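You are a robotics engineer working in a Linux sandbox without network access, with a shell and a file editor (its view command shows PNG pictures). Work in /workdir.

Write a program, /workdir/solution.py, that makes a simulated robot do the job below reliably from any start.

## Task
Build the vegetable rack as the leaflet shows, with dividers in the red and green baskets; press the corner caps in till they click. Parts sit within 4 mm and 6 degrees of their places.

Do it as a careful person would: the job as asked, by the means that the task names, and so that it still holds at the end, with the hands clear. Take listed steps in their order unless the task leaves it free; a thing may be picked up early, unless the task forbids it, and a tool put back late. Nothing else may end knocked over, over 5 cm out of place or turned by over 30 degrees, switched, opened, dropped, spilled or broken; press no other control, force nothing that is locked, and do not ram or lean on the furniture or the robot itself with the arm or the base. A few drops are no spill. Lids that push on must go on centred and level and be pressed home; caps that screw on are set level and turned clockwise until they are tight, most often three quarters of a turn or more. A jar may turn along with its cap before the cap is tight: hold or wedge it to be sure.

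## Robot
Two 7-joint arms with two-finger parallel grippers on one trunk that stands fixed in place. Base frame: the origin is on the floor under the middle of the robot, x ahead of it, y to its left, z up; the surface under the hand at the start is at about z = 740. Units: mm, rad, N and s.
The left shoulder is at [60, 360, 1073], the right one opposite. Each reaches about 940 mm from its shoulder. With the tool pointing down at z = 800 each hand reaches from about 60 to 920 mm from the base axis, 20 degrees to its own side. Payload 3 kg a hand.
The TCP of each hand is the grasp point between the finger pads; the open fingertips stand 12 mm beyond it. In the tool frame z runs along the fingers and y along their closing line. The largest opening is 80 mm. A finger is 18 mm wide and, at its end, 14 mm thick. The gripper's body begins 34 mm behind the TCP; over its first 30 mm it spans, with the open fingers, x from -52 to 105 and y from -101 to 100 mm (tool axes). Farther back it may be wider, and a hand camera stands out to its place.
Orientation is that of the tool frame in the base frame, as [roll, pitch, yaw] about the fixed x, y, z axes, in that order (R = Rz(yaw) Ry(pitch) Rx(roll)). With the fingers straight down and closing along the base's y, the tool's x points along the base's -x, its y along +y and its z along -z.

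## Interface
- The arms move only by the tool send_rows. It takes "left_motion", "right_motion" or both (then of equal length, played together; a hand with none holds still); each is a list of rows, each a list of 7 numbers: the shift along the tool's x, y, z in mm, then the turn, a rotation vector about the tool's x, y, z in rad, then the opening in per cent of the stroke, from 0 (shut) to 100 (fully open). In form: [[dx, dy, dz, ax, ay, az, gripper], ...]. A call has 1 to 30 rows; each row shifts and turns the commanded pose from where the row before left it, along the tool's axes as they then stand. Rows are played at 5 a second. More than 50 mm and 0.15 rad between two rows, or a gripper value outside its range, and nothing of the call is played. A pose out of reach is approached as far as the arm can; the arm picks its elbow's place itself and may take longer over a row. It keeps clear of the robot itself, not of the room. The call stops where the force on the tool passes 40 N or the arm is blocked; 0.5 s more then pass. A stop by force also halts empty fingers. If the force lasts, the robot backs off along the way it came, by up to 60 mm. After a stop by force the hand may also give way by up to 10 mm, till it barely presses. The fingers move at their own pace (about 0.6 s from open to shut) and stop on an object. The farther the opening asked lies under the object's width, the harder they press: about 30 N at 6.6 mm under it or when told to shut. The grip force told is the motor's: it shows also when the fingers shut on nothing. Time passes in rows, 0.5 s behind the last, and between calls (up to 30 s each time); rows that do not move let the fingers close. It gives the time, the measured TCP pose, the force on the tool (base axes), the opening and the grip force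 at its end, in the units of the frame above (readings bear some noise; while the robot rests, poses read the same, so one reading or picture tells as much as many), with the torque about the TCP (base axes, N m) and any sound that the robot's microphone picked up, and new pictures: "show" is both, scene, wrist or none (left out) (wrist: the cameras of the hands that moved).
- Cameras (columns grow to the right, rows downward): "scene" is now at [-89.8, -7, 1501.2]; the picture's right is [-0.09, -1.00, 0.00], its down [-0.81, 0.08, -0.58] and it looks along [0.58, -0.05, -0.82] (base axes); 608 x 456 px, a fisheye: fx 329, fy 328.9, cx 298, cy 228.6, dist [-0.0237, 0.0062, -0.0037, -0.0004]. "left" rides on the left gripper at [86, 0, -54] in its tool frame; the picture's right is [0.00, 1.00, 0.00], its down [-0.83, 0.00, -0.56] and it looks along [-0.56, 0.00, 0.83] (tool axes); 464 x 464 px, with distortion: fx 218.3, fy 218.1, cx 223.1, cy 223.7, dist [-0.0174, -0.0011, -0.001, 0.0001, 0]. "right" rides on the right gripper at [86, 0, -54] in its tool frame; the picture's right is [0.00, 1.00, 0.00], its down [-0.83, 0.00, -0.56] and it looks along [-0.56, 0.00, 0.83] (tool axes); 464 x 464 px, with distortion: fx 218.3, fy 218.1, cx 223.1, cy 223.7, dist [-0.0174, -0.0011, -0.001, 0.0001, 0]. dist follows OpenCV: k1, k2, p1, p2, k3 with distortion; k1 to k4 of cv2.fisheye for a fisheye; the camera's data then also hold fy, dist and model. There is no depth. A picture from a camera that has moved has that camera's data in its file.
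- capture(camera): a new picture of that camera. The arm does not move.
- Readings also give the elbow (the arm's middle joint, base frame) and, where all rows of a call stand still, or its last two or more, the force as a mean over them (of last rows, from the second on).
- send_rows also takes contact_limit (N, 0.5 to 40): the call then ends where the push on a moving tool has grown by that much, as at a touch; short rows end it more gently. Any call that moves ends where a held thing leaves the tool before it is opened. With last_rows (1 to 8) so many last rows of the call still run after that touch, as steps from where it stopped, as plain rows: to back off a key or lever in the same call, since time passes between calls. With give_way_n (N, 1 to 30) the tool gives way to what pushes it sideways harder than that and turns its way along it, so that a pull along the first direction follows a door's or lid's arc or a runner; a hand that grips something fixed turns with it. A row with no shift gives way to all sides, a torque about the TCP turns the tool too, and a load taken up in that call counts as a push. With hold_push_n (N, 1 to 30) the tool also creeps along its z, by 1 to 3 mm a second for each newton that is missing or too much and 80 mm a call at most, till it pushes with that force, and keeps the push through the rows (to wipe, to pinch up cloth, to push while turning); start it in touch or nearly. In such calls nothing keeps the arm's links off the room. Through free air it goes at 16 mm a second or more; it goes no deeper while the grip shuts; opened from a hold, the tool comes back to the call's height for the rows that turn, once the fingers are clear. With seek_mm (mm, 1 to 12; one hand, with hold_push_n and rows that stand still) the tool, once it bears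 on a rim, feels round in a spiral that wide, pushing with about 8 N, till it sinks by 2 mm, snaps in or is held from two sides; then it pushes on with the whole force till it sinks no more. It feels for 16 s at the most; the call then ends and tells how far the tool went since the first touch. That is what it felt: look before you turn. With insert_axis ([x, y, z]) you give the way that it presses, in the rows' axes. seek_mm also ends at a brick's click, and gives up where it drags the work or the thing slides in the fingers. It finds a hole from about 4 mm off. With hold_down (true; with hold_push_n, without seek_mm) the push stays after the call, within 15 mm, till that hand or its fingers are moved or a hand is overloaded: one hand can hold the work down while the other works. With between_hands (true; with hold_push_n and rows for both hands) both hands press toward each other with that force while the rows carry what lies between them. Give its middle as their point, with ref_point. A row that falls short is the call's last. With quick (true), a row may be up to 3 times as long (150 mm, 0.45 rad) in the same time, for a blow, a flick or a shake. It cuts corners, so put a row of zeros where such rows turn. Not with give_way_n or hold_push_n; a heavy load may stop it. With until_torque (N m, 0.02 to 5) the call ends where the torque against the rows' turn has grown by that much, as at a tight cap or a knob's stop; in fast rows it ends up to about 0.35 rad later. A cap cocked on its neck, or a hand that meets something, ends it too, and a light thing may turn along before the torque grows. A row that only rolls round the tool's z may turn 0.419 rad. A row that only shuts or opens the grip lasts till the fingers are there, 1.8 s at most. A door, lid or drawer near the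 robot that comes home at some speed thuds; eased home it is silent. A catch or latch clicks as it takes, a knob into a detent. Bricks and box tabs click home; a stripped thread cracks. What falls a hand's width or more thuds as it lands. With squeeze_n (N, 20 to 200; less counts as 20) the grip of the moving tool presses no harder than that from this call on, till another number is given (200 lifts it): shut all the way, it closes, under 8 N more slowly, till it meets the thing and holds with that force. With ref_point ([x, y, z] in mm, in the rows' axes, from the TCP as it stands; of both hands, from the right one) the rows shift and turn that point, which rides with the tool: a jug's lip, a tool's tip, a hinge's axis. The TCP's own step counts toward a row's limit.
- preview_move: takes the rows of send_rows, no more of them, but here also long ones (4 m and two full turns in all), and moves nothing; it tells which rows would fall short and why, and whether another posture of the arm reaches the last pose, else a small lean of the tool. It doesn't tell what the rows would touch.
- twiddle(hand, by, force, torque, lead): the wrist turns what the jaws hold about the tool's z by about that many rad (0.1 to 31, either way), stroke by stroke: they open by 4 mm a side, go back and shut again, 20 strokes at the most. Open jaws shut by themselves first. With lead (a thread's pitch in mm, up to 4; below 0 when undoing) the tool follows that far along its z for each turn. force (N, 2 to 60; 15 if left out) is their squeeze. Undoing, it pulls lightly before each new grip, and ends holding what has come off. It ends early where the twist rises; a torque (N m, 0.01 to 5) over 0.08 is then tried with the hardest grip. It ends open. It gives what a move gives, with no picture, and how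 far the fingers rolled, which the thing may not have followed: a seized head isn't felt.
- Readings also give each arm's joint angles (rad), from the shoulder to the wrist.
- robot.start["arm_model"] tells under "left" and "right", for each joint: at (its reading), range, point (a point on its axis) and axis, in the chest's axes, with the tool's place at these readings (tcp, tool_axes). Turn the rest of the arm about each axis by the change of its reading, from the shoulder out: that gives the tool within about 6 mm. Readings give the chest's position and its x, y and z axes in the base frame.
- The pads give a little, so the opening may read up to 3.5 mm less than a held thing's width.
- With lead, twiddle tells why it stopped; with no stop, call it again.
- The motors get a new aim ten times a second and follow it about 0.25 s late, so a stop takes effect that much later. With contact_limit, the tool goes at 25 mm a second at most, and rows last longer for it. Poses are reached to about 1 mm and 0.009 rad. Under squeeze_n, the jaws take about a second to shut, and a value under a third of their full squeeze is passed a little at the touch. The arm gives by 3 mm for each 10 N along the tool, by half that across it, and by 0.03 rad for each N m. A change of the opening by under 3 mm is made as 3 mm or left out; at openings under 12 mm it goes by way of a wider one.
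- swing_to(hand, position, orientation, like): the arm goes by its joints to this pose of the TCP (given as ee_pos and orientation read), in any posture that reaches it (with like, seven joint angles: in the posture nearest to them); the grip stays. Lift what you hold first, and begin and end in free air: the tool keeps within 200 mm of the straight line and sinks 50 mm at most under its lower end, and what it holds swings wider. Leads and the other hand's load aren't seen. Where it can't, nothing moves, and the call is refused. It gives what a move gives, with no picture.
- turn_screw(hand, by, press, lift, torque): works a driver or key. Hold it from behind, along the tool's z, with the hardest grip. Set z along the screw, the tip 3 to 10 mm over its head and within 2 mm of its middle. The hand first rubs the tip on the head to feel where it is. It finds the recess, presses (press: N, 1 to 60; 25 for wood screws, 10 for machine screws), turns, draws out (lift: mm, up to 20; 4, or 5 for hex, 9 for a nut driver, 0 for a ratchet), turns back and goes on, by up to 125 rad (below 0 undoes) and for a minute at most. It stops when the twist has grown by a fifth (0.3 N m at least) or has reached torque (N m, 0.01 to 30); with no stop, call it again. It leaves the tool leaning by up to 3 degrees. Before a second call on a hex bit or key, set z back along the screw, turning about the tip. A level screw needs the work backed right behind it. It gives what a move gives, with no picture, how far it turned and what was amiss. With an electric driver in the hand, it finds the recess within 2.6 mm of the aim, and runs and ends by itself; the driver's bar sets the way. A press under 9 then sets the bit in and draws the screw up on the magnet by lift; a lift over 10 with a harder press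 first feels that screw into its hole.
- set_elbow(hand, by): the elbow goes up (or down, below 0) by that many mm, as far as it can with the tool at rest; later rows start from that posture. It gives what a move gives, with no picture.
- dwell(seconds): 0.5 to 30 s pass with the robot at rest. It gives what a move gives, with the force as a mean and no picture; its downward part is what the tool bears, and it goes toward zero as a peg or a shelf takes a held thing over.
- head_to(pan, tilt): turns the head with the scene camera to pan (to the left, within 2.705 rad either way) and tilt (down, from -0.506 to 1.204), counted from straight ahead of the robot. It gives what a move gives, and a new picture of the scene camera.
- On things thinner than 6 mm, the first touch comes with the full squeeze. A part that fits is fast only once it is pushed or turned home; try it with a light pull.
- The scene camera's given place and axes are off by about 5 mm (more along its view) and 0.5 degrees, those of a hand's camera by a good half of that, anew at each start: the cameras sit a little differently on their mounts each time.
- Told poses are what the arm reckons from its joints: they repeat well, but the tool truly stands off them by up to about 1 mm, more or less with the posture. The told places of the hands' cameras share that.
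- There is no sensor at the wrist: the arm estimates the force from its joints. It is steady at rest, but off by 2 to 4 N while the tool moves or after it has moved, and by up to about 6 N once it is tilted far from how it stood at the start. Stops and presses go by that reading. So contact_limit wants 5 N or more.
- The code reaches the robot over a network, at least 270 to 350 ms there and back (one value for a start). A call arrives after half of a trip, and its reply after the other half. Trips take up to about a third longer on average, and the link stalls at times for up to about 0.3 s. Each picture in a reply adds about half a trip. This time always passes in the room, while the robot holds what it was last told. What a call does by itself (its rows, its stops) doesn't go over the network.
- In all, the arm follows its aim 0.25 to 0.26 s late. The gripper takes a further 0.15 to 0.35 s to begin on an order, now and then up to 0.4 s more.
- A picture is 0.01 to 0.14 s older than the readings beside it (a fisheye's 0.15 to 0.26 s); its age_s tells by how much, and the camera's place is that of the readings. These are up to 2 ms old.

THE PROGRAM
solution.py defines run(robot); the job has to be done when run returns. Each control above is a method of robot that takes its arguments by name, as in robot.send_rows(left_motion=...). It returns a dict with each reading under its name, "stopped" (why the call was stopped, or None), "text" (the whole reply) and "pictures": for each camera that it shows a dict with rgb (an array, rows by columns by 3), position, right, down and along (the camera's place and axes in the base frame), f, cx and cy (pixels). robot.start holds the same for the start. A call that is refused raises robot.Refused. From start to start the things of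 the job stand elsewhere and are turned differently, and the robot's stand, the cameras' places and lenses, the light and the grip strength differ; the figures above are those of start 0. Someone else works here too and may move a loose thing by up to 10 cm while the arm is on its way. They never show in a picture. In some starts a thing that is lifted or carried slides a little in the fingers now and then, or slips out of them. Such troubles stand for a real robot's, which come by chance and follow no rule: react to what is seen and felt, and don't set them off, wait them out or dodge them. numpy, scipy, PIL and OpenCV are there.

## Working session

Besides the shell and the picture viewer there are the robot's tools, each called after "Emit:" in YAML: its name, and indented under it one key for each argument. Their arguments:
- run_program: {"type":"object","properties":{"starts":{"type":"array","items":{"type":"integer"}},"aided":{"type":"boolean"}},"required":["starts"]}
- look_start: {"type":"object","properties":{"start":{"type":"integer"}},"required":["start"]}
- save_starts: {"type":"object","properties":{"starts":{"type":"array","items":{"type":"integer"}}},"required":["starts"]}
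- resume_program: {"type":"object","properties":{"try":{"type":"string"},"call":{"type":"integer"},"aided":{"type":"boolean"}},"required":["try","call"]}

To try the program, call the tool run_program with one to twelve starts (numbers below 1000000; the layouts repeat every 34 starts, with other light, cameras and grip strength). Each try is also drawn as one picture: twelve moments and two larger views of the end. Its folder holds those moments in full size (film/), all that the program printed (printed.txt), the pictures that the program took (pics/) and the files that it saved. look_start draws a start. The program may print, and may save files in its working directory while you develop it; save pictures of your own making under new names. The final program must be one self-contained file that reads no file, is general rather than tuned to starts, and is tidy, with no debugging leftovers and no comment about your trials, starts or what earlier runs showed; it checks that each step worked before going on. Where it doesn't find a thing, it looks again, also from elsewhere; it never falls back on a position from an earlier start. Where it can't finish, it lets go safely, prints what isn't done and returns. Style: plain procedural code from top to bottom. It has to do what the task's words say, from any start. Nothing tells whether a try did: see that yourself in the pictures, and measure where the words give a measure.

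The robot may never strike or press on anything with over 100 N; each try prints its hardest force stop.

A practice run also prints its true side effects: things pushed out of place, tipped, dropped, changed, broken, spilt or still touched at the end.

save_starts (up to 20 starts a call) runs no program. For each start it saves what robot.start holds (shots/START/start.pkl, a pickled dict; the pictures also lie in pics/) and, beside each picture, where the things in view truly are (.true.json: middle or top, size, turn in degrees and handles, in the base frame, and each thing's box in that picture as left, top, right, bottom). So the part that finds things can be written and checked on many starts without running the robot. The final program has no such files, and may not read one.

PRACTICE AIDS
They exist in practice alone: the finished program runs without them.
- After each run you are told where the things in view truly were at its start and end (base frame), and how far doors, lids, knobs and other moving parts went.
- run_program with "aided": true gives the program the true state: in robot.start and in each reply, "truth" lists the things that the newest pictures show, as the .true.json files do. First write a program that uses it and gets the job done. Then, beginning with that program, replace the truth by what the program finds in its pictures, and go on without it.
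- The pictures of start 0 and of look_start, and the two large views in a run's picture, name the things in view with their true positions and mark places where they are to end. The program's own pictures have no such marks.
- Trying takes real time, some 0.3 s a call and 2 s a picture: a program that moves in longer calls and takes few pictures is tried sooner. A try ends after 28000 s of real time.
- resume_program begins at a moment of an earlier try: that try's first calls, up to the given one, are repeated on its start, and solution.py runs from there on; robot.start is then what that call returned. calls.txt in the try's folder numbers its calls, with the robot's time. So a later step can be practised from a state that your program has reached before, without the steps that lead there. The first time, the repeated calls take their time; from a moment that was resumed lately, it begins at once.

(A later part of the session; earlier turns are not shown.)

View /workdir/runs/048_start415/film.png

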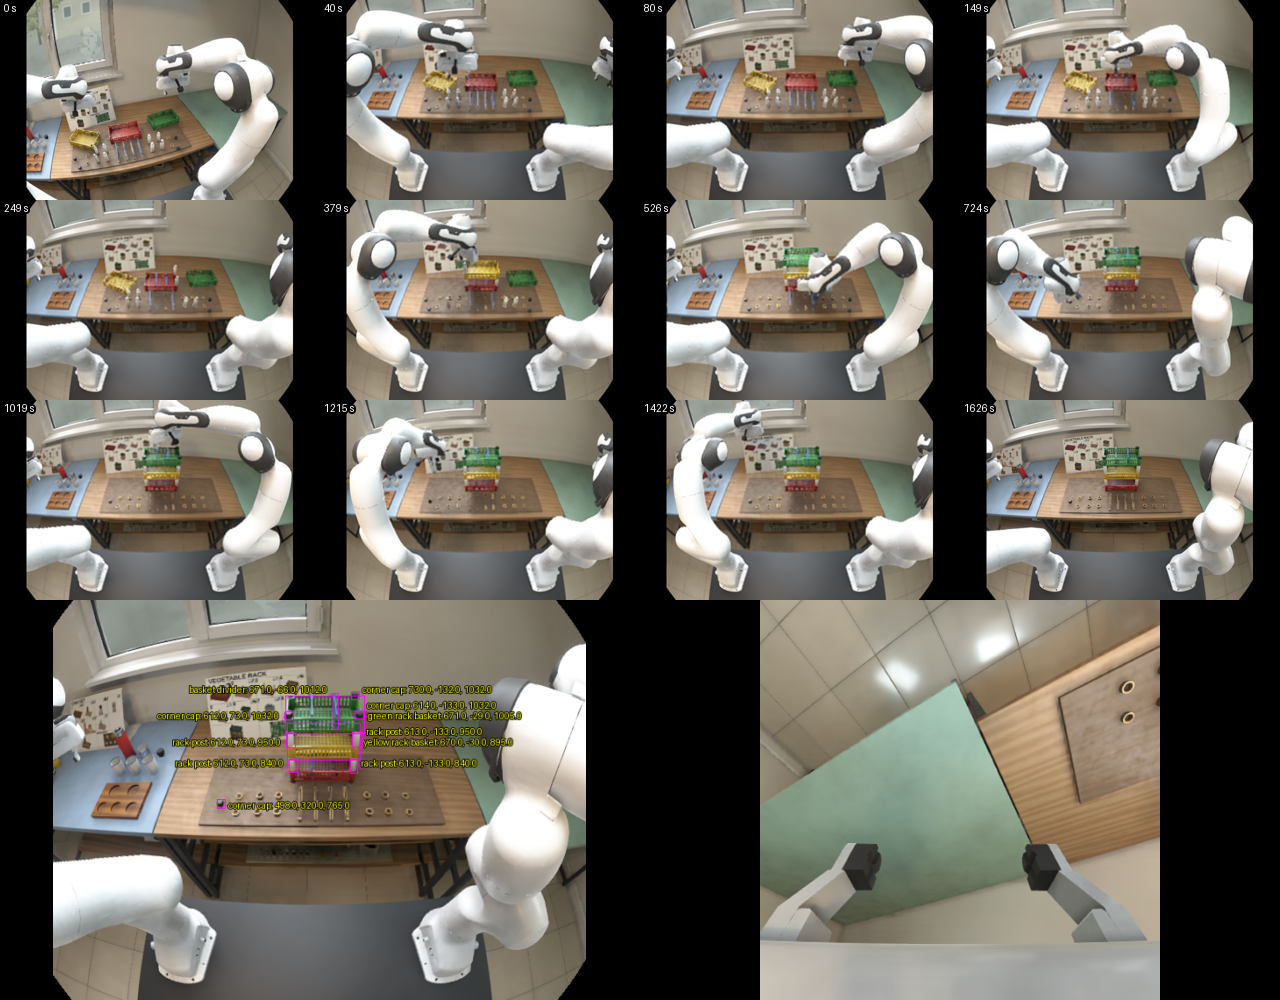

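```bash
cd /workdir; cp solution.py dev/old/final048.py; ls runs/048_start415; wc -l runs/048_start415/calls.txt; sed -n '255,560p' runs/048_start415/calls.txt | cut -c1-110 | awk 'NR%1==0' | head -150
```

```text
calls.txt
film
film.png
pics
printed.txt
solution.py
560 runs/048_start415/calls.txt
255 644.1 s capture
256 646.7 s send_rows
257 648.3 s send_rows
258 653.1 s send_rows
259 653.5 s capture
260 655.7 s send_rows
261 658.4 s send_rows
262 660.0 s send_rows
263 661.9 s send_rows
264 663.1 s send_rows
265 663.4 s capture
266 664.7 s preview_move
267 665.0 s preview_move
268 669.5 s send_rows
269 669.8 s capture
270 671.9 s send_rows
271 675.6 s send_rows
272 682.0 s send_rows
273 682.3 s capture
274 685.0 s send_rows
275 685.3 s capture
276 688.0 s send_rows
277 688.4 s capture
278 699.1 s send_rows
279 702.6 s send_rows
280 702.9 s capture
281 705.7 s send_rows
282 706.0 s capture
283 708.8 s send_rows
284 709.1 s capture
285 717.6 s send_rows
286 718.0 s capture
287 721.0 s send_rows
288 721.3 s capture
289 724.1 s send_rows
290 724.4 s capture
291 732.8 s send_rows
292 733.1 s capture
293 736.0 s send_rows
294 736.3 s capture
295 739.3 s send_rows
296 739.6 s capture
297 748.7 s send_rows
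298 749.0 s capture
299 751.8 s send_rows
300 752.1 s capture
301 755.1 s send_rows
302 755.4 s capture
303 763.7 s send_rows
304 764.0 s capture
305 766.6 s send_rows
306 766.9 s capture
307 770.3 s send_rows
308 770.6 s capture
309 777.4 s send_rows
310 777.7 s capture
311 780.4 s send_rows
312 780.7 s capture
313 783.1 s send_rows
314 783.5 s capture
315 794.8 s send_rows
316 800.9 s send_rows
317 801.2 s capture
318 803.9 s send_rows
319 804.2 s capture
320 806.4 s send_rows
321 806.7 s capture
322 819.0 s send_rows
323 819.3 s capture
324 821.9 s send_rows
325 822.2 s capture
326 824.8 s send_rows
327 825.2 s capture
328 837.1 s send_rows
329 837.4 s capture
330 840.3 s send_rows
331 840.6 s capture
332 843.3 s send_rows
333 843.6 s capture
334 859.4 s send_rows
335 859.7 s capture
336 862.5 s send_rows
337 862.8 s capture
338 865.7 s send_rows
339 866.0 s capture
340 876.2 s send_rows
341 876.5 s capture
342 879.1 s send_rows
343 879.4 s capture
344 882.1 s send_rows
345 882.4 s capture
346 917.6 s send_rows
347 918.0 s capture
348 920.6 s send_rows
349 920.9 s capture
350 923.5 s send_rows
351 923.8 s capture
352 934.9 s send_rows
353 937.7 s swing_to
354 943.5 s send_rows
355 943.8 s capture
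356 947.2 s send_rows
357 947.5 s capture
358 950.1 s send_rows
359 950.4 s capture
360 959.8 s send_rows
361 960.1 s capture
362 962.7 s send_rows
363 963.0 s capture
364 966.2 s send_rows
365 966.6 s capture
366 976.3 s send_rows
367 976.6 s capture
368 979.4 s send_rows
369 979.7 s capture
370 982.4 s send_rows
371 982.7 s capture
372 990.8 s send_rows
373 991.1 s capture
374 993.5 s send_rows
375 993.9 s capture
376 996.3 s send_rows
377 996.6 s capture
378 1009.1 s send_rows
379 1015.9 s send_rows
380 1016.1 s capture
381 1019.0 s send_rows
382 1019.3 s capture
383 1022.0 s send_rows
384 1022.3 s capture
385 1036.3 s send_rows
386 1040.7 s send_rows
387 1041.0 s capture
388 1043.8 s send_rows
389 1044.1 s capture
390 1047.0 s send_rows
391 1047.3 s capture
392 1055.9 s send_rows
393 1056.2 s capture
394 1059.3 s send_rows
395 1059.8 s capture
396 1062.6 s send_rows
397 1063.0 s capture
398 1071.7 s send_rows
399 1078.0 s send_rows
400 1078.3 s capture
401 1081.1 s send_rows
402 1081.4 s capture
403 1083.6 s send_rows
404 1083.9 s capture
```

```bash
cd /workdir/dev; cat e_plan.py
```

```text
# ---------------------------------------------------------------- choosing a grip

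# How high a carried part is kept above things: high enough for it to slide in the jaws, where the arm's reach allows.
HOVERS = (46, 40, 34, 28)

# turns: those that leave the part as it was.  grips: tool poses in its frame, each with a cost.
# opening and width: of the jaws round it and on it.  slant: the most that their line may slope.
# lookout: the height for a last look before gripping.  depth: how far it goes into its seat.
# slips: how far it may come to lie off its grip, along and about the level line between the jaws,
# their closing line and the way down; the likeliest case first.
HANDLING = dict.fromkeys(BASKETS, dict(
    turns=HALF_TURNS, opening=32, width=(1, 6), slant=0.2, lookout=100, depth=18,
    slips=[[5, 2, 8, 0.02, 0.04, 0.015], [5, 2, 32, 0.02, 0.12, 0.015]],
    grips=[(hanging([x, WALL[1], z], yaw, lean), abs(x) / 14 + (z + 24) / 5)
           for x, z, yaw, lean in grid((-58, -20, 0, 20, 58), (-24, -14), (0, np.pi), span(0.3, 0.075))]
    + [(hanging([WALL[0], y, -18], yaw, lean), 6)
       for y, yaw, lean in grid((-20, 0, 20), (-np.pi / 2, np.pi / 2), span(0.3, 0.075))]))
HANDLING["divider"] = dict(
    turns=HALF_TURNS + [DOWN @ turn for turn in HALF_TURNS],
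    opening=24, width=(1.5, 6), slant=0.2, lookout=64, depth=46,
    slips=[[2, 3, 2, 0.02, 0.03, 0.02], [3, 3, 35, 0.02, 0.03, 0.02], [5, 3, 8, 0.02, 0.12, 0.02]],
    grips=[(hanging([x, 0, z + 7 * abs(lean)], 0, lean), abs(x) / 8 + (z - 7) / 1.5)
           for x, z, lean in grid(span(25, 25), (7, 12, 19), span(0.45, 0.075))])
HANDLING["post"] = dict(
    turns=SPINS + [DOWN @ spin for spin in SPINS], opening=44, width=(12, 25), slant=0.2, lookout=55, depth=18,
    slips=[[2.4, 2, 2.4, 0.02, 0.04, 1e-4], [4, 2, 30, 0.02, 0.1, 1e-4], [5, 3, 8, 0.02, 0.2, 1e-4]],
    grips=[(hanging(z * Z, 0, lean), (z - 19) / 1.5) for z in (19, 24) for lean in span(0.9, 0.15)])
HANDLING["cap"] = dict(
    turns=SPINS, opening=37, width=(19, 27), slant=0.2, lookout=35, depth=12,
    slips=[[5, 3, 10, 0.02, 0.25, 1e-4]],
    grips=[(hanging((2 + 10 * np.cos(lean) + 9 * abs(np.sin(lean))) * Z, 0, lean) @ pose(-2 * Z), 0)
           for lean in span(1.5, 0.15)]
    + [(hanging([-side * 3.3, 0, 2 + 10 * np.cos(lean) + 9 * np.sin(lean)], 0, -side * lean) @ pose(-2 * Z), 2)
       for side, lean in grid((-1, 1), (0.45, 0.6, 0.75, 0.9, 1.05, 1.2))]
    + [(hanging(5 * Z, 0, side * lean) @ pose(-7 * Z), 10) for side, lean in grid((-1, 1), (1.1, 1.3, 1.55))])

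# A post that has fallen over may also be taken from its side, with the fingertips, anywhere along its length.
FALLEN_POST = dict(HANDLING["post"], opening=31, grips=HANDLING["post"]["grips"] + [
    (hanging(z * Z, 0, lean) @ pose(-short * Z), short + abs(z - 20) / 5 + 8 * (0.7 < lean < 1.3))
    for z, short, lean in grid((-26, -18, -9, 0, 9, 15, 20, 26, 40), (6, 8.5), span(1.5, 0.15))
    if abs(lean) > 0.5 and (48 - z) * np.cos(lean) < 27])

# Grips to pass a part on to the other hand: a flat divider across its edges, an upturned cap by its pin.
# shown: how the part is turned when the hands meet.
PASSING = dict(
    divider=dict(HANDLING["divider"], opening=80, width=(50, 60), slant=1.1, lookout=45, depth=18,
                 slips=[[3, 2, 2, 0.03, 0.03, 0.02]], shown=[np.eye(4)],
                 grips=[(pose([x, 10.5, 0], np.pi / 2 * X) @ pose(turn=np.pi * Z), (x + 50) / 4) for x in (-50, -36)]),
    cap=dict(HANDLING["cap"], opening=34, width=(10, 16), grips=[(pose(-14 * Z), 0)],
             shown=[pose(turn=side * np.pi / 2 * X) for side in (-1, 1)]))

# Ways to stand the shut fingers behind a part that they are to push: low, or high enough to clear a ring.
SWEEPING = dict(opening=0, slant=0.2, grips=[
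    (hanging([0, 0, z + 9 * abs(np.sin(lean))], yaw, lean) @ pose(-12 * Z), z)
    for z, yaw, lean in grid((1.5, 7, 12, 17), span(np.pi, np.pi / 4)[1:], span(0.72, 0.24))])


def clearances(heights):
    """For the fingers, the hand and the forearm: the map padded by several margins, and the cost of each's breach."""
    floored = np.maximum(heights, BOARD)
    return [[(padded(heights, margin), cost) for margin, cost in ((0, np.inf), (4, 2), (7, 1))],
            [(padded(floored, margin), cost) for margin, cost in ((0, np.inf), (3, 20), (9, 2), (18, 1))],
            [(padded(floored, margin), cost) for margin, cost in ((55, np.inf), (68, 2), (80, 1))]]


def grip_costs(cell, hand, how, kind, T, maps, headroom, ruled_out=()):
    """For a part at T: how awkward each of its turns and grips is for this arm (infinite if impossible)."""
    poses = np.array([T @ turn @ grip for turn in how["turns"] for grip, _ in how["grips"]])
    _, bearing, _, roll, *lean = about_shoulder(hand, poses).T
    tilt = np.hypot(*lean)
    strain = np.maximum(*[abs(stretch(hand, shifted(poses, rise * Z)) - 468) for rise in (0, headroom)])
    costs = (tilt / 0.35) ** 2 + ((roll + 0.4) / 2.2) ** 4 + (np.maximum(strain - 205, 0) / 22) ** 2 + bearing ** 2
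    elbow_room = np.linalg.norm(wrist_centres(hand, poses) - shoulder(other_hand(hand)), axis=1)
    costs += np.where(elbow_room < 290, np.inf, (np.maximum(380 - elbow_room, 0) / 30) ** 2)
    costs[(tilt > 1.6) | (strain > 248) | (abs(roll + 0.8) > 2.7) | (abs(poses[:, 2, 1]) > how["slant"])] = np.inf
    costs[np.isin(np.arange(len(costs)) % len(how["grips"]), ruled_out)] = np.inf
    for failed in cell["failed"][hand]:
        apart = np.linalg.norm((poses - failed)[:, :3] * [30, 30, 30, 1], axis=(1, 2))
        costs += 200 / (1 + apart) ** 1.7
    viable = np.flatnonzero(np.isfinite(costs))
    if len(viable):
        fingers = finger_cloud(how["opening"])
        fingers = carried(poses[viable], fingers[abs(fingers[:, 1]) > 0.55 * how["opening"]])
        if how is not PASSING["divider"]:
            costs[viable[fingers[..., 2].min(1) < min(underside(kind, T), BOARD) + 1]] = np.inf
        clouds = fingers, carried(poses[viable], HAND_CLOUD), forearm_points(hand, poses[viable])
        for points, margins in zip(clouds, maps):
            for heights, cost in margins:
                costs[viable[rise_needed(heights, points) > 0]] += cost
    return costs.reshape(len(how["turns"]), -1)


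def seat_pose(seat):
    return seat["base"]["pose"] @ seat["local"]


def spot_seat(T):
    """A place to set a part down at that is no part of the rack."""
    return dict(base=dict(kind=None, pose=T), local=np.eye(4))


def all_plans(cell, parts, seats, liking, how):
    """For each hand, part and seat the least awkward way; liking adds to the cost of a part and a seat."""
    kind, before, plans = parts[0]["kind"], clearances(relief(cell)), []
    after = clearances(relief(cell, parts[0])) if len(parts) == 1 else before
    for hand in [hand for hand in SIDES if hand != cell["waiting"]]:
        picks = [grip_costs(cell, hand, how, kind, part["pose"], before, how["lookout"]) for part in parts]
        ruled_out = np.flatnonzero(np.isinf(picks).all(axis=(0, 1)))
        places = [grip_costs(cell, hand, how, kind, seat_pose(seat), after, how["depth"] + HOVERS[-1], ruled_out)
                  for seat in seats]
        for (part, pick), (seat, place) in itertools.product(zip(parts, picks), zip(seats, places)):
            costs = pick.min(0) + place.min(0) + [cost for _, cost in how["grips"]]
            costs += distance(part["pose"], seat_pose(seat)) / 150
            n = costs.argmin()
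            taken, placed = how["turns"][pick[:, n].argmin()], how["turns"][place[:, n].argmin()]
            grip = taken @ how["grips"][n][0]
            plans.append(dict(cost=costs[n] + 0.6 * (hand != cell["busy"]) + liking(part, seat), hand=hand, how=how,
                              part=part, seat=seat, grip=grip, held=inverse(grip), turn=placed @ inverse(taken)))
    return plans


def best_plan(*arguments):
    return min(all_plans(*arguments), key=lambda plan: plan["cost"])


def tool_poses(plan):
    """Where the tool takes hold of the part, and where it lets go."""
    return plan["part"]["pose"] @ plan["grip"], seat_pose(plan["seat"]) @ plan["turn"] @ plan["grip"]


def carrying_way(cell, plan, start, goal):
    """Poses that carry the part from start to a place above the tool's goal."""
    aboves = np.array([shifted(goal, (plan["how"]["depth"] + hover) * Z) for hover in HOVERS])
    n = np.maximum(stretch(plan["hand"], aboves), EASY_STRETCH - 5).argmin()
    return route(cell, plan["hand"], start, aboves[n], plan["part"], shifted(plan["held"], (HOVERS[n] - 22) * Z))


def thinned(way):
    """Enough of a route's poses to stand for it in a preview."""
    return way[1:-2:len(way) // 11 + 1] + way[-2:]


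def first_shortfall(cell, plan):
    """The first of the plan's two tool poses that the arm can't get to, or None."""
    hand, (pick, place), poses = plan["hand"], tool_poses(plan), []
    for way, goal in ((route(cell, hand, tool_pose(cell, hand), shifted(pick, plan["how"]["lookout"] * Z)), pick),
                      (carrying_way(cell, plan, pick, place), place)):
        poses += thinned(way) + [goal]
        if falls_short(cell, hand, poses):
            log("PREVIEW", len(poses))
            return goal
    return None


def no_liking(part, seat):
    return 0


def handling(parts):
    fallen = all(part["kind"] == "post" and abs(part["pose"][2, 2]) < 0.9 for part in parts)
    return FALLEN_POST if fallen else HANDLING[parts[0]["kind"]]


def choose(cell, parts, seats, liking=no_liking, how=None):
    """The best plan that the arm can really follow, or None."""
    for _ in range(12 if parts and seats else 0):
        plan = best_plan(cell, parts, seats, liking, how or handling(parts))
        log("PLAN", plan["part"]["kind"], plan["hand"], round(plan["cost"], 1), plan["part"]["pose"][:3, 3], seat_pose(plan["seat"])[:3, 3], about_shoulder(plan["hand"], np.array(tool_poses(plan)))[:, 3:].ravel(), plan["grip"][:3, 3])
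        if not np.isfinite(plan["cost"]):
            break
        make_room(cell, plan["hand"])
        if first_shortfall(cell, plan) is None:
            return plan
        park(cell, plan["hand"])
        shortfall = first_shortfall(cell, plan)
        if shortfall is None:
            return plan
        cell["failed"][plan["hand"]].append(shortfall)
    return None
```

```bash
cd /workdir/dev; cat f_job.py
```

```text
# ---------------------------------------------------------------- moving one part

def holds(cell, plan):
    least, most = plan["how"]["width"]
    return cell["opening"][plan["hand"]] == 0 and least < jaw_width(cell, plan["hand"]) < most


def pick_up(cell, plan):
    """Look closely at the part, and take hold of it where it is now."""
    hand, how, part = plan["hand"], plan["how"], plan["part"]
    kind = part["kind"]
    cell["busy"], cell["opening"][hand] = hand, how["opening"]
    travel(cell, hand, shifted(tool_poses(plan)[0], how["lookout"] * Z))
    for force in (9, 11):
        T, quality = settle([look(cell, hand)], kind, part["pose"], 6, screens(cell, part))
        log("PRE", kind, round(quality, 2), T[:3, 3] - part["pose"][:3, 3], check(kind, T))
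        if quality > SURE:
            part["pose"] = T
        elif quality < 0.3 or not part["searched"]:
            raise Hitch(f"the {NAMES[kind]} wasn't seen where it had been")
        plan["origin"], goal = part["pose"], tool_poses(plan)[0]
        follow(cell, hand, [shifted(goal, (how["lookout"] - 10) * Z), goal], 5.0, contact_limit=force)
        if distance(tool_pose(cell, hand), goal) < 4:
            set_jaws(cell, hand, 0)
            break
        log("NOTE touched", distance(tool_pose(cell, hand), goal))
        follow(cell, hand, [shifted(goal, how["lookout"] * Z)])
    if not holds(cell, plan):
        log("NOTE missed", distance(tool_pose(cell, hand), goal), jaw_width(cell, hand))
        cell["failed"][hand].append(goal)
        raise Hitch(f"the {NAMES[kind]} wasn't gripped")


def take_aim(cell, plan):
    """With the part above its seat: measure how it lies in the hand and where the rack stands."""
    part, base, view = plan["part"], plan["seat"]["base"], look(cell, plan["hand"])
    kind, expected, closing = part["kind"], view["tool"] @ plan["held"], view["tool"][:3, 1]
    if not holds(cell, plan):
        raise Hitch(f"the {NAMES[kind]} slipped out")
    level = unit(np.cross(Z, closing))
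    axes, part["pose"], bar = np.column_stack([level, closing, np.cross(level, closing)]), expected, LIKELY
    for slip in plan["how"]["slips"]:
        T, quality = fit([view], kind, expected, slip, (), axes)
        if quality > bar:
            part["pose"] = T
        bar = max(bar, 0.65, quality + 0.15)
        if bar > 0.95:
            break
    log("HELD", kind, round(max(bar - .15, 0), 2), (inverse(view["tool"]) @ part["pose"] - plan["held"])[:3, 3], turn_of(inverse(view["tool"]) @ part["pose"] @ inverse(plan["held"])), check(kind, part["pose"]))
    plan["held"] = inverse(view["tool"]) @ part["pose"]
    if base["kind"] in BASKETS and kind not in BASKETS:
        T, quality = fit([view], base["kind"], base["pose"], [6, 6, 2, 0.008, 0.008, 0.03], all_but(cell, base))
        log("RACK", base["kind"], round(quality, 2), T[:3, 3] - base["pose"][:3, 3], round(heading(T) - heading(base["pose"]), 3), check(base["kind"], T))
        if quality < 0.5:
            raise Hitch("the rack wasn't seen where it had been")
        shift_rack(cell, base, T)


def tool_over(plan, height):
    """The tool's pose that has the held part this high above its seat."""
    return shifted(seat_pose(plan["seat"]), height * Z) @ plan["turn"] @ inverse(plan["held"])


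def height_left(cell, plan):
    return (tool_pose(cell, plan["hand"]) @ plan["held"] - seat_pose(plan["seat"]))[2, 3]


def carry(cell, plan):
    follow(cell, plan["hand"], carrying_way(cell, plan, tool_pose(cell, plan["hand"]), tool_over(plan, 0)))


def feel_for_hole(cell, hand):
    """With the held part resting on its seat's rim: feel round till it sinks in."""
    down = -tool_pose(cell, hand)[2, :3]
    with contextlib.suppress(Hitch):
        play(cell, hand, [[0] * 7] * 5, hold_push_n=9, seek_mm=7, insert_axis=down.tolist())


def insert(cell, plan):
    """Carry the held part to its seat and push it home.

    If it meets the rim, the hole is felt for; if that fails too, the grip is trusted in place of the picture.
    """
    hand, part, depth, clicks = plan["hand"], plan["part"], plan["how"]["depth"], cell["clicks"]
    carry(cell, plan)
    for feel, trust_grip in ((False, False), (True, False), (True, True), (True, False)):
        aim = tool_over(plan, 0)
        take_aim(cell, plan)
        if distance(aim, tool_over(plan, 0)) > 5:
            follow(cell, hand, [tool_over(plan, depth + 16)])
            take_aim(cell, plan)
        if trust_grip:
            plan["held"] = inverse(plan["grip"])
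        follow(cell, hand, [tool_over(plan, max(depth + 12, height_left(cell, plan) * trust_grip))], 15.0)
        touched = follow(cell, hand, [tool_over(plan, -9)], 4.0, contact_limit=8)
        if feel and touched and cell["clicks"] == clicks and height_left(cell, plan) > depth - 7:
            log("NOTE feel", height_left(cell, plan).round(1))
            feel_for_hole(cell, hand)
        left = height_left(cell, plan)
        log("DOWN", part["kind"], feel, touched, left.round(1))
        if cell["clicks"] > clicks or left < depth - 7 and (touched or left > -7):
            if plan["seat"]["base"]["kind"] and (left > 2.5 or part["kind"] == "cap"):
                lift(cell, hand, -max(left, 0) - 9, 3.0, contact_limit=18)
                log("PUSH", height_left(cell, plan).round(1), cell["clicks"])
            part["pose"] = seat_pose(plan["seat"]) @ plan["turn"]
            return
        lift(cell, hand, max(depth - left, 0) + 16)
    raise Hitch(f"the {NAMES[part['kind']]} won't go in")


def let_go(cell, plan):
    set_jaws(cell, plan["hand"], plan["how"]["opening"])
    lift(cell, plan["hand"], 50)


def press_cap(cell, hand, cap):
    """Press a cap with the tips of the shut fingers until it clicks."""
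    clicks, above = cell["clicks"], tool_pose(cell, hand)
    set_jaws(cell, hand, 0)
    follow(cell, hand, [shifted(above, cap["pose"][:3, 3] + 28 * Z - apply(above, 10 * Z))])
    for force in (20, 32):
        if cell["clicks"] == clicks:
            lift(cell, hand, -27, 3.0, contact_limit=force)
            lift(cell, hand, 12)
    follow(cell, hand, [above])
    log("NOTE pressed", cell["clicks"] - clicks)


def look_across(cell, hand, T):
    """A picture of an upright divider's face."""
    poses = np.array([hanging(T[:3, 3] + 75 * Z, heading(T) + side * np.pi / 2) for side in (-1, 1)])
    return look_from(cell, hand, poses[abs(about_shoulder(hand, poses)[:, 3] + 0.4).argmin()], T[:3, 3])


def sits_home(cell, views, part):
    T, agreement = fit(views, part["kind"], part["pose"], [3, 3, 8, 0.03, 0.03, 0.02], all_but(cell, part))
    off = inverse(part["pose"]) @ T
    log("HOME", part["kind"], round(agreement, 2), off[:3, 3], turn_of(off), check(part["kind"], T))
    enough = 0.75 if part["kind"] == "divider" else 0.5
    return agreement > enough and -5.5 < off[2, 3] < 3.5 and np.hypot(*off[:2, 3]) < 6 and off[2, 2] > np.cos(0.08)


def deliver(cell, plan):
    """Put the held part in its seat, let go, and see that a part of the rack sits as it should."""
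    hand, part, seat, clicks = plan["hand"], plan["part"], plan["seat"], cell["clicks"]
    insert(cell, plan)
    let_go(cell, plan)
    if seat["base"]["kind"]:
        if part["kind"] == "cap" and cell["clicks"] == clicks:
            press_cap(cell, hand, part)
        view = look_across(cell, hand, part["pose"]) if part["kind"] == "divider" else look(cell, hand)
        if not (sits_home(cell, [view], part)
                or sits_home(cell, views_round(cell, part["pose"][:3, 3] - 20 * Z), part)):
            raise Hitch(f"the {NAMES[part['kind']]} doesn't sit in its place")
        part["fitted"] = seat["filled"] = True


def find_again(cell, part, spot):
    """Find the rack and a part that has got away. As that may stand anywhere, the arms keep higher meanwhile."""
    cell["parts"], cell["allowance"] = all_but(cell, part), 10 if part["kind"] == "cap" else 70
    persist(find_rack, cell)
    persist(search, cell, part["kind"], [spot])
    cell["allowance"] = 0


def recover(cell, plan):
    """After a hitch: set down what the hand still holds, and find the rack and the part anew."""
    hand, part = plan["hand"], plan["part"]
    spot = part["pose"][:3, 3]
    if "blocked" in (cell["reading"]["stopped"] or ""):
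        cell["failed"][hand] += [tool_poses(plan)[holds(cell, plan)]] * 10
    if holds(cell, plan):
        cell["failed"][hand].append(tool_poses(plan)[1])
        spot = plan["origin"][:3, 3]
        unwind(cell, hand)
        try:
            insert(cell, dict(plan, seat=spot_seat(plan["origin"]), turn=np.eye(4)))
        except Hitch:
            if holds(cell, plan):
                lift(cell, hand, TABLE - tool_pose(cell, hand)[2, 3], 5.0, contact_limit=8)
    if cell["opening"][hand] == 0:
        spot = (tool_pose(cell, hand) @ plan["held"])[:3, 3]
    with contextlib.suppress(Hitch):
        let_go(cell, plan)
    find_again(cell, part, spot)


def transfer(cell, parts, seats, liking=no_liking):
    """Bring one of the parts into one of the seats. Returns whether there was a way to."""
    plan = choose(cell, parts, seats, liking)
    if plan:
        try:
            pick_up(cell, plan)
            deliver(cell, plan)
        except Hitch as hitch:
            log("HITCH", hitch)
            recover(cell, plan)
            raise
    return bool(plan)


def persist(action, cell, *arguments):
    """Do the action, beginning again after each hitch."""
    for _ in range(14):
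        try:
            return action(cell, *arguments)
        except Hitch as hitch:
            print(f"Trying again, as {hitch}.")
            for hand in SIDES:
                unwind(cell, hand)
    raise Failure("a step keeps going wrong")


# ---------------------------------------------------------------- parts that lie awkwardly

def stands(cell, kind):
    """Free places to stand a part at: for a basket beside the rack, else a holder; a cap also fits a post's ring."""
    if kind in BASKETS:
        rack, heights = parts_of(cell, "red")[0]["pose"], padded(relief(cell, parts_of(cell, kind)[0]), 8)
        poses = [shifted(rack, [x, y, BOARD + BASKET_HEIGHT - RED_RIM])
                 for x, y in grid((-15, 15), (-330, -270, 270, 330))]
        return [spot_seat(T) for T in poses if heights[map_cells(apply(T, SHAPES[kind]["cloud"]))].max() < BOARD]
    heights, poses = padded(relief(cell), 0), []
    for holder in cell["holders"]:
        top = apply(holder["pose"], HOLDERS[holder["kind"]])
        if heights[map_cells(top)].max() < top[0, 2] + 3:
            if holder["kind"] == kind:
                poses.append(holder["pose"])
            elif (holder["kind"], kind) == ("post", "cap"):
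                poses.append(pose([*holder["pose"][:2, 3], RING_TOP]))
    return [spot_seat(T) for T in poses]


def clearings(cell, kind):
    """Open places on the board to lay a post or a cap down at, turned various ways."""
    rack, heights, rests = parts_of(cell, "red")[0]["pose"], padded(relief(cell), 14), RESTS[kind][1]
    poses = [shifted(rest, [*(rack[:2, 3] + spot), BOARD])
             for spot in grid((-170, -85, 0), (-355, -250, 250, 355)) for rest in rests[::len(rests) // 4]]
    return [spot_seat(T) for T in poses if heights[map_cells(apply(T, SHAPES[kind]["cloud"]))].max() < BOARD]


def rate_stops(cell, kind, stops, seats):
    """Note at each place to set a part down at how awkward the way on from there to a seat is."""
    parts = [dict(kind=kind, pose=seat_pose(stop)) for stop in stops]
    plans = all_plans(cell, parts, seats, no_liking, HANDLING[kind]) if stops else []
    for stop, part in zip(stops, parts):
        stop["onward"] = 10 + min(200, *(plan["cost"] for plan in plans if plan["part"] is part))
    return stops


def way_on(part, seat):
    return seat.get("onward", 0)


def regrip(cell, parts, seats, liking=way_on):
    """Bring a part to a seat or, where that is awkward, stand it down on the way to take a better grip."""
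    kind = parts[0]["kind"]
    return transfer(cell, parts, seats + rate_stops(cell, kind, stands(cell, kind), seats), liking)


def lay_open(cell, parts, seats):
    """Lay a fallen part down in the open, where a better grip gets at it."""
    kind = parts[0]["kind"]
    stops = rate_stops(cell, kind, clearings(cell, kind), seats + stands(cell, kind))
    return transfer(cell, parts, [stop for stop in stops if stop["onward"] < 50], way_on)


def hand_over(cell, parts, seats):
    """Pick up a flat divider or an upturned cap, and pass it to the other hand, which takes it to a seat."""
    kind, middle = parts[0]["kind"], parts_of(cell, "red")[0]["pose"][1, 3]
    meetings = [spot_seat(pose([x, middle, z], yaw * Z) @ shown)
                for x, z, yaw in grid((420, 500), (1020, 1180), span(0.4, 0.4)) for shown in PASSING[kind]["shown"]]
    plan = giving = choose(cell, parts, meetings, how=PASSING[kind])
    if not giving:
        return False
    giver, part, stops = giving["hand"], giving["part"], rate_stops(cell, kind, stands(cell, kind), seats)
    try:
        pick_up(cell, giving)
        carry(cell, giving)
        follow(cell, giver, [tool_over(giving, 0)])
        part["pose"], cell["waiting"] = tool_pose(cell, giver) @ giving["held"], giver
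        taking = choose(cell, [part], seats + stops, way_on)
        if not taking:
            raise Hitch(f"the other hand can't take the {kind}")
        pick_up(cell, taking)
        plan = taking
        set_jaws(cell, giver, giving["how"]["opening"])
        follow(cell, giver, [tool_pose(cell, giver) @ pose(-110 * Z)])
        cell["waiting"], plan["origin"] = None, seat_pose([*stops, plan["seat"]][0])
        park(cell, giver)
        deliver(cell, plan)
    except Hitch as hitch:
        log("HITCH", hitch)
        if cell["waiting"] and plan is giving:
            set_jaws(cell, other_hand(giver), 40)
            park(cell, other_hand(giver))
        cell["waiting"] = None
        recover(cell, plan)
        raise
    return True


def clear_round(cell, parts, seats, bar=np.inf):
    """Move a standing part that keeps the hand from these parts to an empty holder farther off."""
    goals = seats + stands(cell, parts[0]["kind"])
    for other in loose(cell, "divider") + loose(cell, "post") + loose(cell, "cap"):
        apart, without = gap(other["pose"], parts), dict(cell, parts=all_but(cell, other))
        if 0 < apart < 170 and best_plan(without, parts, goals, no_liking, handling(parts))["cost"] < bar:
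            stops = [stop for stop in stands(cell, other["kind"]) if gap(seat_pose(stop), parts) > apart + 30]
            if transfer(cell, [other], stops, lambda _, stop: -gap(seat_pose(stop), parts) / 15):
                return True
    return False


def openness(heights, level, enough):
    """A map of how far each spot is from anything that rises above the level."""
    return np.minimum(MAP_CELL * cv2.distanceTransform(np.uint8(heights < level), cv2.DIST_L2, 3), enough)


def pick_cost(cell, part, maps):
    how = handling([part])
    return min(grip_costs(cell, hand, how, part["kind"], part["pose"], maps, how["lookout"]).min() for hand in SIDES)


def pushes(cell, part):
    """The ways that the part is free to be pushed, each with how far, and a cost for where it ends."""
    rest, cloud = relief(cell, part), apply(part["pose"], SHAPES[part["kind"]]["cloud"])
    floor, rack, maps = cloud[:, 2].min(), parts_of(cell, "red")[0]["pose"][:2, 3], clearances(rest)
    room = openness(rest, floor + 25, 130) + openness(rest, floor + 5, 45)
    for spin in SPINS:
        blocked = rise_needed(rest, cloud + np.arange(10, 90, 10)[:, None, None] * spin[:3, 0]) > 4
        length = 10 * np.append(blocked, True).argmax()
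        if length >= 20:
            end = shifted(part["pose"], length * spin[:3, 0])
            overhang = np.maximum(abs(end[:2, 3] - rack + [75, 0]) - [135, 360], 0).sum()
            awkward = min(pick_cost(cell, dict(part, pose=end), maps), 30)
            yield spin, length, awkward + overhang / 2 - room[map_cells(end[:3, 3])] / 3


def sweeps(cell, part):
    """The hands and tool paths that can push the part, with the shift that it gets; the most useful first."""
    kind, middle, rest = part["kind"], part["pose"][:3, 3], relief(cell, part)
    cloud, maps, options = apply(part["pose"], SHAPES[kind]["cloud"]), clearances(relief(cell)), []
    for (spin, length, outcome), hand in itertools.product(pushes(cell, part), SIDES):
        way = spin[:3, 0]
        rear = pose([*(middle + way * ((cloud - middle) @ way).min())[:2], cloud[:, 2].min()])
        backs = [pose(-back * way) for back in (16, 23, 33)]
        costs = grip_costs(cell, hand, dict(SWEEPING, turns=backs), kind, rear, maps, 0) + outcome
        options += [(cost + z, hand, length * way, rear @ back @ grip)
                    for cost, (back, (grip, z)) in zip(costs.ravel(), itertools.product(backs, SWEEPING["grips"]))
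                    if np.isfinite(cost) and z < 0.7 * np.ptp(cloud[:, 2])]
    fingers, body = padded(rest, 0), padded(np.maximum(rest, BOARD), 3)
    for _, hand, shift, start in sorted(options, key=lambda option: option[0]):
        path = np.array([shifted(start, share * (shift + 12 * unit(shift))) for share in np.linspace(0, 1, 8)])
        if max(rise_needed(fingers, carried(path, finger_cloud(0))).max(),
               rise_needed(body, carried(path, HAND_CLOUD)).max()) < 0:
            yield hand, path, shift


def sweep(cell, parts, seats):
    """Push a part that no grip gets at into the open, with the shut fingers."""
    for hand, path, shift in itertools.islice(sweeps(cell, parts[0]), 60):
        approach = route(cell, hand, tool_pose(cell, hand), shifted(path[0], 35 * Z))
        if falls_short(cell, hand, [*thinned(approach), path[0], path[-1]]):
            continue
        log("NOTE sweep", hand, shift, path[0][:3, 3], path[0][:3, 2])
        make_room(cell, hand)
        cell["opening"][hand] = 0
        cell["failed"][hand].append(path[0])
        follow(cell, hand, approach[1:])
        with contextlib.suppress(Hitch):
            if not follow(cell, hand, [path[0]], 5.0, contact_limit=9):
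                follow(cell, hand, [path[-1]], 5.0, contact_limit=9)
            lift(cell, hand, 50)
        find_again(cell, parts[0], parts[0]["pose"][:3, 3] + shift)
        return True
    return False


def boxed_in(cell):
    """The caps that the finished rack would make hard to get at, each with the cost of taking it now and then."""
    heights = cell["fixtures"].copy()
    tower = box_points(box(-116, 116, -71, 71, 0, RACK_TOP - RED_RIM), 3.0)
    add_to_map(heights, apply(parts_of(cell, "red")[0]["pose"], tower))
    maps = [clearances(each) for each in (cell["fixtures"], relief(cell), heights)]
    costs = [(cap, *(pick_cost(cell, cap, margins) for margins in maps)) for cap in loose(cell, "cap")]
    return [(cap, now, then) for cap, at_best, now, then in costs if then > at_best + 2]


def make_way(cell, last_chance):
    """Move a cap that the rack would box in to the farthest empty ring, once that is easy or can't wait."""
    rack, boxed = parts_of(cell, "red")[0]["pose"], boxed_in(cell)
    rings = [ring for ring in stands(cell, "cap") if distance(seat_pose(ring), rack) > 240]
    caps, bar = [cap for cap, now, then in boxed if now < then], 50 if last_chance else 16
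    if last_chance and any(clear_round(cell, [cap], rings, min(costs)) for cap, *costs in boxed if min(costs) > 8):
        make_way(cell, last_chance)
    elif caps and rings and best_plan(cell, caps, rings, no_liking, HANDLING["cap"])["cost"] < bar:
        transfer(cell, caps, rings, lambda cap, ring: -distance(seat_pose(ring), rack) / 15)


# ---------------------------------------------------------------- the leaflet's steps

STEPS = (("divider", "red"), ("post", "red"), ("yellow", "red"), ("post", "yellow"),
         ("green", "yellow"), ("divider", "green"), ("cap", "green"))


def seats_on(basket, kind):
    if kind in BASKETS:
        places = [pose((POST_BODY + BASKET_HEIGHT) * Z)]
    elif kind == "divider":
        places = [pose([x, 0, DIVIDER_HALF[2] - BASKET_FLOOR], np.pi / 2 * Z) for x in SLOTS]
    else:
        places = [pose([x, y, POST_BODY / 2 if kind == "post" else 0]) for x, y in SOCKETS]
    return [dict(base=basket, local=place, filled=False) for place in places]


def gap(T, parts, default=0):
    return min([distance(T, part["pose"]) for part in parts], default=default)


def fit_one(cell, kind, seats, caps_matter):
    """Fill one of the seats: with a part that has strayed, else with one that is in a stray's way, else with any.

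    Seats next to a stray or a cap that would be boxed in are filled last. Where there is no way, the part is looked
    at anew, and tighter ways are allowed next time, as the hand comes down gently and stops at a touch.
    """
    parts, caps = loose(cell, kind), [cap for cap, *_ in boxed_in(cell)] if caps_matter else []
    strays = [part for part in parts if part["searched"]]
    beside = [part for part in parts if not part["searched"] and gap(part["pose"], strays, np.inf) < 140]

    def liking(part, seat):
        hemmed_in = caps if part["searched"] else caps + strays
        return way_on(part, seat) or (gap(part["pose"], hemmed_in) - gap(seat_pose(seat), hemmed_in)) / 15

    direct = functools.partial(transfer, liking=liking)
    ways = [direct if kind == "divider" else functools.partial(regrip, liking=liking)]
    ways += [lay_open] * (kind in ("post", "cap")) + [hand_over] * (kind in PASSING)
    options = [*itertools.product(ways, [strays]), (direct, beside), (clear_round, strays), (sweep, strays),
               *itertools.product([direct, *ways, sweep], [parts])]
    if not any(chosen and way(cell, chosen, seats) for way, chosen in options):
        if cell["leeway"] > 8:
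            raise Failure(f"no grip gets a {NAMES[kind]} to its place")
        find_again(cell, parts[0], parts[0]["pose"][:3, 3])
        cell["leeway"] += 3
    if not any(seat["filled"] for seat in seats):
        raise Hitch(f"the {NAMES[kind]} needs a new grip")


def do_step(cell, kind, carrier):
    seats, caps_matter = seats_on(parts_of(cell, carrier)[0], kind), (kind, carrier) == ("post", "red")
    while seats:
        if not loose(cell, kind):
            persist(search, cell, kind, [])
        persist(fit_one, cell, kind, seats, caps_matter)
        seats, cell["leeway"] = [seat for seat in seats if not seat["filled"]], 0
        if caps_matter:
            persist(make_way, cell, len(seats) < 2)


def run(robot):
    cell = dict(robot=robot, reading=robot.start, parts=[], holders=[], clicks=0, busy=None, waiting=None,
                allowance=0, leeway=0, doubt=0, fixtures=np.full(MAP_SIZE, 1020, np.float32),
                opening=dict.fromkeys(SIDES, 80), mounts=dict.fromkeys(SIDES, np.eye(4)),
                failed={hand: [] for hand in SIDES})
    steps = list(STEPS)
    try:
        persist(survey, cell)
        _pickle.dump({k: v for k, v in cell.items() if k in ("mounts", "parts", "holders")} | dict(fixtures=cell["fixtures"].astype(np.int16)), open("survey.pkl", "wb"))
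        while steps:
            do_step(cell, *steps[0])
            steps.pop(0)
        print(f"The rack is built; {cell['clicks']} clicks were heard.")
    except (Failure, robot.Refused) as trouble:
        left_over = ", ".join(f"{NAMES[kind]}{'s' * (kind not in BASKETS)} on the {NAMES[carrier]}"
                              for kind, carrier in steps)
        print(f"Stopped, as {trouble}. Not done: {left_over}.")
    for hand in SIDES:
        try:
            persist(park, cell, hand)
        except Failure as trouble:
            print(f"The {hand} arm isn't parked, as {trouble}.")
```

```bash
cd /workdir/dev; cat b.sh; ./b.sh; cat d_survey.py
```

```text
#!/bin/bash
cd /workdir/dev; ./mk.sh a_shapes.py b_vision.py c_arms.py d_survey.py e_plan.py f_job.py z_debug.py
built


# ---------------------------------------------------------------- knowing where the parts are

SURE = 0.55
LIKELY = 0.4
CLEAR_MATCH = dict(dict.fromkeys(BASKETS, 0.58), divider=0.7, post=0.63, cap=0.68)


def parts_of(cell, kind):
    return [part for part in cell["parts"] if part["kind"] == kind]


def loose(cell, kind):
    return [part for part in parts_of(cell, kind) if not part["fitted"]]


def all_but(cell, part):
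    return [other for other in cell["parts"] if other is not part]


def screens(cell, part=None):
    """What may hide a part from view: the other parts and the board's edge."""
    return all_but(cell, part) + [cell["board"]]


def underside(kind, T):
    return apply(T, SHAPES[kind]["cloud"])[:, 2].min()


def around(centre, reach):
    return centre[0] - reach, centre[0] + reach, centre[1] - reach, centre[1] + reach


def is_propped(cell, kind, T):
    """Whether a part at T would touch something that stands on the table."""
    return rise_needed(padded(relief(cell), 5), carried(T[None], SHAPES[kind]["cloud"]))[0] > 0


def plausible(cell, views, kind, T):
    """Whether a further part could lie at T: on the table or against something on it, neither sunk nor afloat."""
    if not is_new(cell, kind, T) or kind in BASKETS and T[2, 2] < 0:
        return False
    if underside(kind, T) > BOARD + 4:
        return is_propped(cell, kind, T)
    rim = np.array([[*T[:2, 3], TABLE] + (SHAPES[kind]["radius"] + 12) * spin[:3, 0] for spin in SPINS])
    wood = np.concatenate([sample(layers(view, "wood")[1], project(view, rim))[unhidden(view, rim, cell["parts"])]
                           for view in views])
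    return underside(kind, T) > TABLE - 4 and wood.sum() > 0.3 * len(wood) + 2


def is_new(cell, kind, T):
    return all(distance(T, part["pose"]) > 15 for part in parts_of(cell, kind))


def missing(cell, kind):
    return KIT[kind] - len(parts_of(cell, kind))


def find(cell, views, kind, area, levels):
    """Add the parts of this kind that the views clearly show upright. Returns spots worth a closer look."""
    leads = []
    for T, quality in detect(views, kind, area, levels, screens(cell), missing(cell, kind) + 1, cell["doubt"]):
        log("FIND", kind, round(quality, 2), T[:3, 3], T[2, 2].round(2), plausible(cell, views, kind, T))
        if missing(cell, kind) and quality > LIKELY and plausible(cell, views, kind, T):
            if quality > CLEAR_MATCH[kind] and T[2, 2] > 0.98:
                cell["parts"].append(dict(kind=kind, pose=T, fitted=False, searched=False))
            else:
                leads.append(T[:3, 3])
    return leads


def views_round(cell, centre, height=170):
    """Pictures of a spot from three sides, each from where the hand can come lowest."""
    hand = "left" if centre[1] > 0 else "right"
    bearing, maps, views = np.arctan2(*(centre - shoulder(hand))[1::-1]), obstacles(cell), []
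    for side in (-1.0, 0.0, 1.0):
        poses = np.array([pose(centre, (bearing + side + yaw) * Z) @ hanging([-back, 0, height])
                          for back, yaw in grid((45, 100), (0, -0.3, 0.3))])
        rises = np.maximum(rise_to_clear(maps, hand, poses), 0) // 25
        views.append(look_from(cell, hand, poses[rises.argmin()], centre))
    return views


def best_match(cell, views, kind, spot, reach, guesses=()):
    """The best match for a further part of this kind within reach of the spot."""
    top, others = max(rims(cell)), screens(cell)
    levels = {BOARD} if kind in BASKETS else {TABLE, BOARD, min(rims(cell)) - BASKET_FLOOR, top - BASKET_FLOOR,
                                              dict(divider=HOLDER_TOP, post=top - 18, cap=top - 12)[kind]}
    rest = [blanked(view, parts_of(cell, kind)) for view in views]
    matches = detect(rest, kind, around(spot, reach), list(levels), others, 2, cell["doubt"])
    matches += [settle(rest, kind, T, 4, others) for T in guesses if T[2, 2] > 0.98]
    tumbled = marked_down(detect_tumbled(rest, kind, around(spot, reach), top + 130, others, guesses), cell["doubt"])
    matches += [(T, quality - 0.1 * (not is_propped(cell, kind, T))) for T, quality in tumbled]
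    log("NOTE search", kind, spot, [(round(q, 2), M[:3, 3], M[2, 2].round(2), plausible(cell, views, kind, M)) for M, q in sorted(matches, key=quality_of)[::-1][:3]])
    return max([(None, 0)] + [match for match in matches if plausible(cell, views, kind, match[0])], key=quality_of)


def search(cell, kind, leads):
    """Find a missing part, looking first round the leads and then all over the table.

    A cap that doesn't turn up is left until the other caps are in, when the board is emptier.
    """
    x, y = parts_of(cell, "red")[0]["pose"][:2, 3]
    spots = sorted(grid((x - 190, x + 20), (y + 290, y, y - 290)),
                   key=lambda spot: np.linalg.norm(spot - [*leads, (x, y)][0][:2]))
    heights, best = padded(relief(cell), 15), (None, 0.5)
    for spot in [*leads, *spots]:
        spot = np.array([*spot[:2], np.clip(heights[map_cells(spot)] - 70, BOARD, max(rims(cell)))])
        T, quality = best_match(cell, views_round(cell, spot), kind, spot, 165)
        if quality > 0.45 and (kind == "cap" or np.linalg.norm(T[:3, 3] - 20 * Z - spot) > 50):
            views = views_round(cell, T[:3, 3] - 20 * Z, 110 if kind == "cap" else 170)
            closer = best_match(cell, views, kind, T[:3, 3], 50, [T])
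            T, quality = max(closer, (T, (quality + closer[1]) / 2 - 0.03), key=quality_of)
        best = max(best, (T, quality), key=quality_of)
        if quality > CLEAR_MATCH[kind]:
            break
    if best[0] is not None:
        log("NOTE found", kind, round(best[1], 2), best[0][:3, 3], best[0][2, 2].round(2), check(kind, best[0]))
        cell["parts"].append(dict(kind=kind, pose=best[0], fitted=False, searched=True))
    elif kind != "cap" or not loose(cell, kind):
        raise Failure(f"a {NAMES[kind]} can't be found")


def shift_rack(cell, basket, T):
    """Note that this basket of the rack, and so all of the rack, stands at T."""
    turn = (heading(T) - heading(basket["pose"]) + np.pi / 2) % np.pi - np.pi / 2
    change = pose([*T[:2, 3], 0], turn * Z) @ pose(-basket["pose"][:3, 3] * [1, 1, 0])
    for part in cell["parts"]:
        if part["fitted"]:
            part["pose"] = change @ part["pose"]


def find_rack(cell):
    """Look again where the rack stands, by its top basket."""
    top = max((part for part in cell["parts"] if part["fitted"] and part["kind"] in BASKETS),
              key=lambda part: part["pose"][2, 3])
    centre, kind = top["pose"][:3, 3], top["kind"]
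    views, others = views_round(cell, centre - 30 * Z), all_but(cell, top)
    matches = [settle(views, kind, top["pose"], 6, others)]
    if matches[0][1] < CLEAR_MATCH[kind] + 0.1:
        matches += detect(views, kind, around(centre, 130), [centre[2] - RESTS[kind][0][0][2, 3]], others, 1)
    T, quality = max(matches, key=quality_of)
    log("NOTE rack", round(quality, 2), T[:3, 3] - centre, check(kind, T))
    if quality < LIKELY:
        raise Failure("the rack doesn't stand as it should")
    shift_rack(cell, top, T)


def find_baskets(cell):
    """Rough places of the baskets, from the head's camera."""
    for pan, tilt in ((0.0, 0.9), (0.15, 0.75), (-0.15, 1.05)):
        cell["reading"] = cell["robot"].head_to(pan=pan, tilt=tilt)
        scene = make_view(cell["reading"]["pictures"]["scene"])
        matches = [detect([scene], kind, (300, 950, -600, 600), [BOARD], (), 1) for kind in BASKETS]
        if matches[0]:
            cell["fixtures"] = backdrop(scene, matches[0][0][0][:3, 3])
            return [dict(kind=kind, pose=T, fitted=kind == "red", searched=False)
                    for kind, match in zip(BASKETS, matches) for T, _ in match]
    raise Failure("the red basket can't be found")


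def calibrate_hand(cell, hand, red):
    """Look at the red basket from three sides to learn how this hand's camera sits. Returns the views."""
    side, views, fits = SIDES[hand], [], []
    for offset, yaw in (([-70, 50 * side, 210], 0), ([0, 0, 80], 0), ([0, 15 * side, 95], -side * np.pi / 2)):
        centre = red["pose"][:3, 3]
        views.append(look_from(cell, hand, hanging(centre + offset, yaw), centre))
        T, quality = fit(views[-1:], "red", red["pose"], [15, 15, 6, 0.015, 0.015, 0.04])
        if quality < SURE:
            T, quality = max([(T, quality), *detect(views[-1:], "red", around(centre, 130), [BOARD], (), 1)],
                             key=quality_of)
        log("CAL", hand, round(quality, 2), T[:3, 3])
        if quality < LIKELY:
            raise Hitch("the red basket isn't where it seemed to be")
        red["pose"] = T
        fits.append(T)
    mount, red["pose"] = calibrate(views, fits)
    cell["mounts"][hand] = cell["mounts"][hand] @ mount
    return [dict(view, camera=view["camera"] @ mount) for view in views]


def note_holders(cell):
    """Map the holders: one under each standing post and divider, and a cap's ring beyond each outer post."""
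    middle = parts_of(cell, "red")[0]["pose"][1, 3]
    holders = [dict(part) for part in parts_of(cell, "post") + parts_of(cell, "divider")
               if abs(part["pose"][2, 2]) > 0.98]
    for x, y in [holder["pose"][:2, 3] for holder in holders if abs(holder["pose"][1, 3] - middle) > 180]:
        holders.append(dict(kind="cap", pose=pose([x, y + np.sign(y - middle) * CAP_RING_OFFSET, BOARD + 12])))
    for holder in holders:
        holder["pose"] = pose(holder["pose"][:3, 3], heading(holder["pose"]) * Z)
        add_to_map(cell["fixtures"], apply(holder["pose"], HOLDERS[holder["kind"]]))
    cell["holders"] = holders


def survey(cell):
    """Find the kit's parts and their holders. As nothing has been handled yet, fallen parts are doubted."""
    for hand in SIDES:
        park(cell, hand)
    cell["parts"], cell["doubt"] = find_baskets(cell), 0.15
    red, views = cell["parts"][0], []
    for hand, side in SIDES.items():
        views += calibrate_hand(cell, hand, red)
        for back, out, up, lean in ((200, 130, 210, 0.3), (200, 330, 210, 0.3), (110, 300, 230, 0.1)):
            spot = red["pose"][:3, 3] + [-back, out * side, up]
            views.append(look_from(cell, hand, hanging(spot, 0, lean), spot - 270 * Z))
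    x, y = red["pose"][:2, 3]
    areas = dict.fromkeys(list(KIT)[1:], (200, x + 150, y - 480, y + 480))
    areas.update({basket["kind"]: around(basket["pose"][:3, 3], 30) for basket in cell["parts"][1:]})
    cell["parts"], cell["board"] = [red], dict(kind="board", pose=pose([x, y, BOARD]))
    leads = {kind: find(cell, views, kind, area, [BOARD, TABLE] if kind == "cap" else [BOARD])
             for kind, area in areas.items()}
    for kind, spots in leads.items():
        for _ in range(missing(cell, kind)):
            search(cell, kind, [spot for spot in spots if is_new(cell, kind, pose(spot))])
    note_holders(cell)
    cell["doubt"] = 0
```

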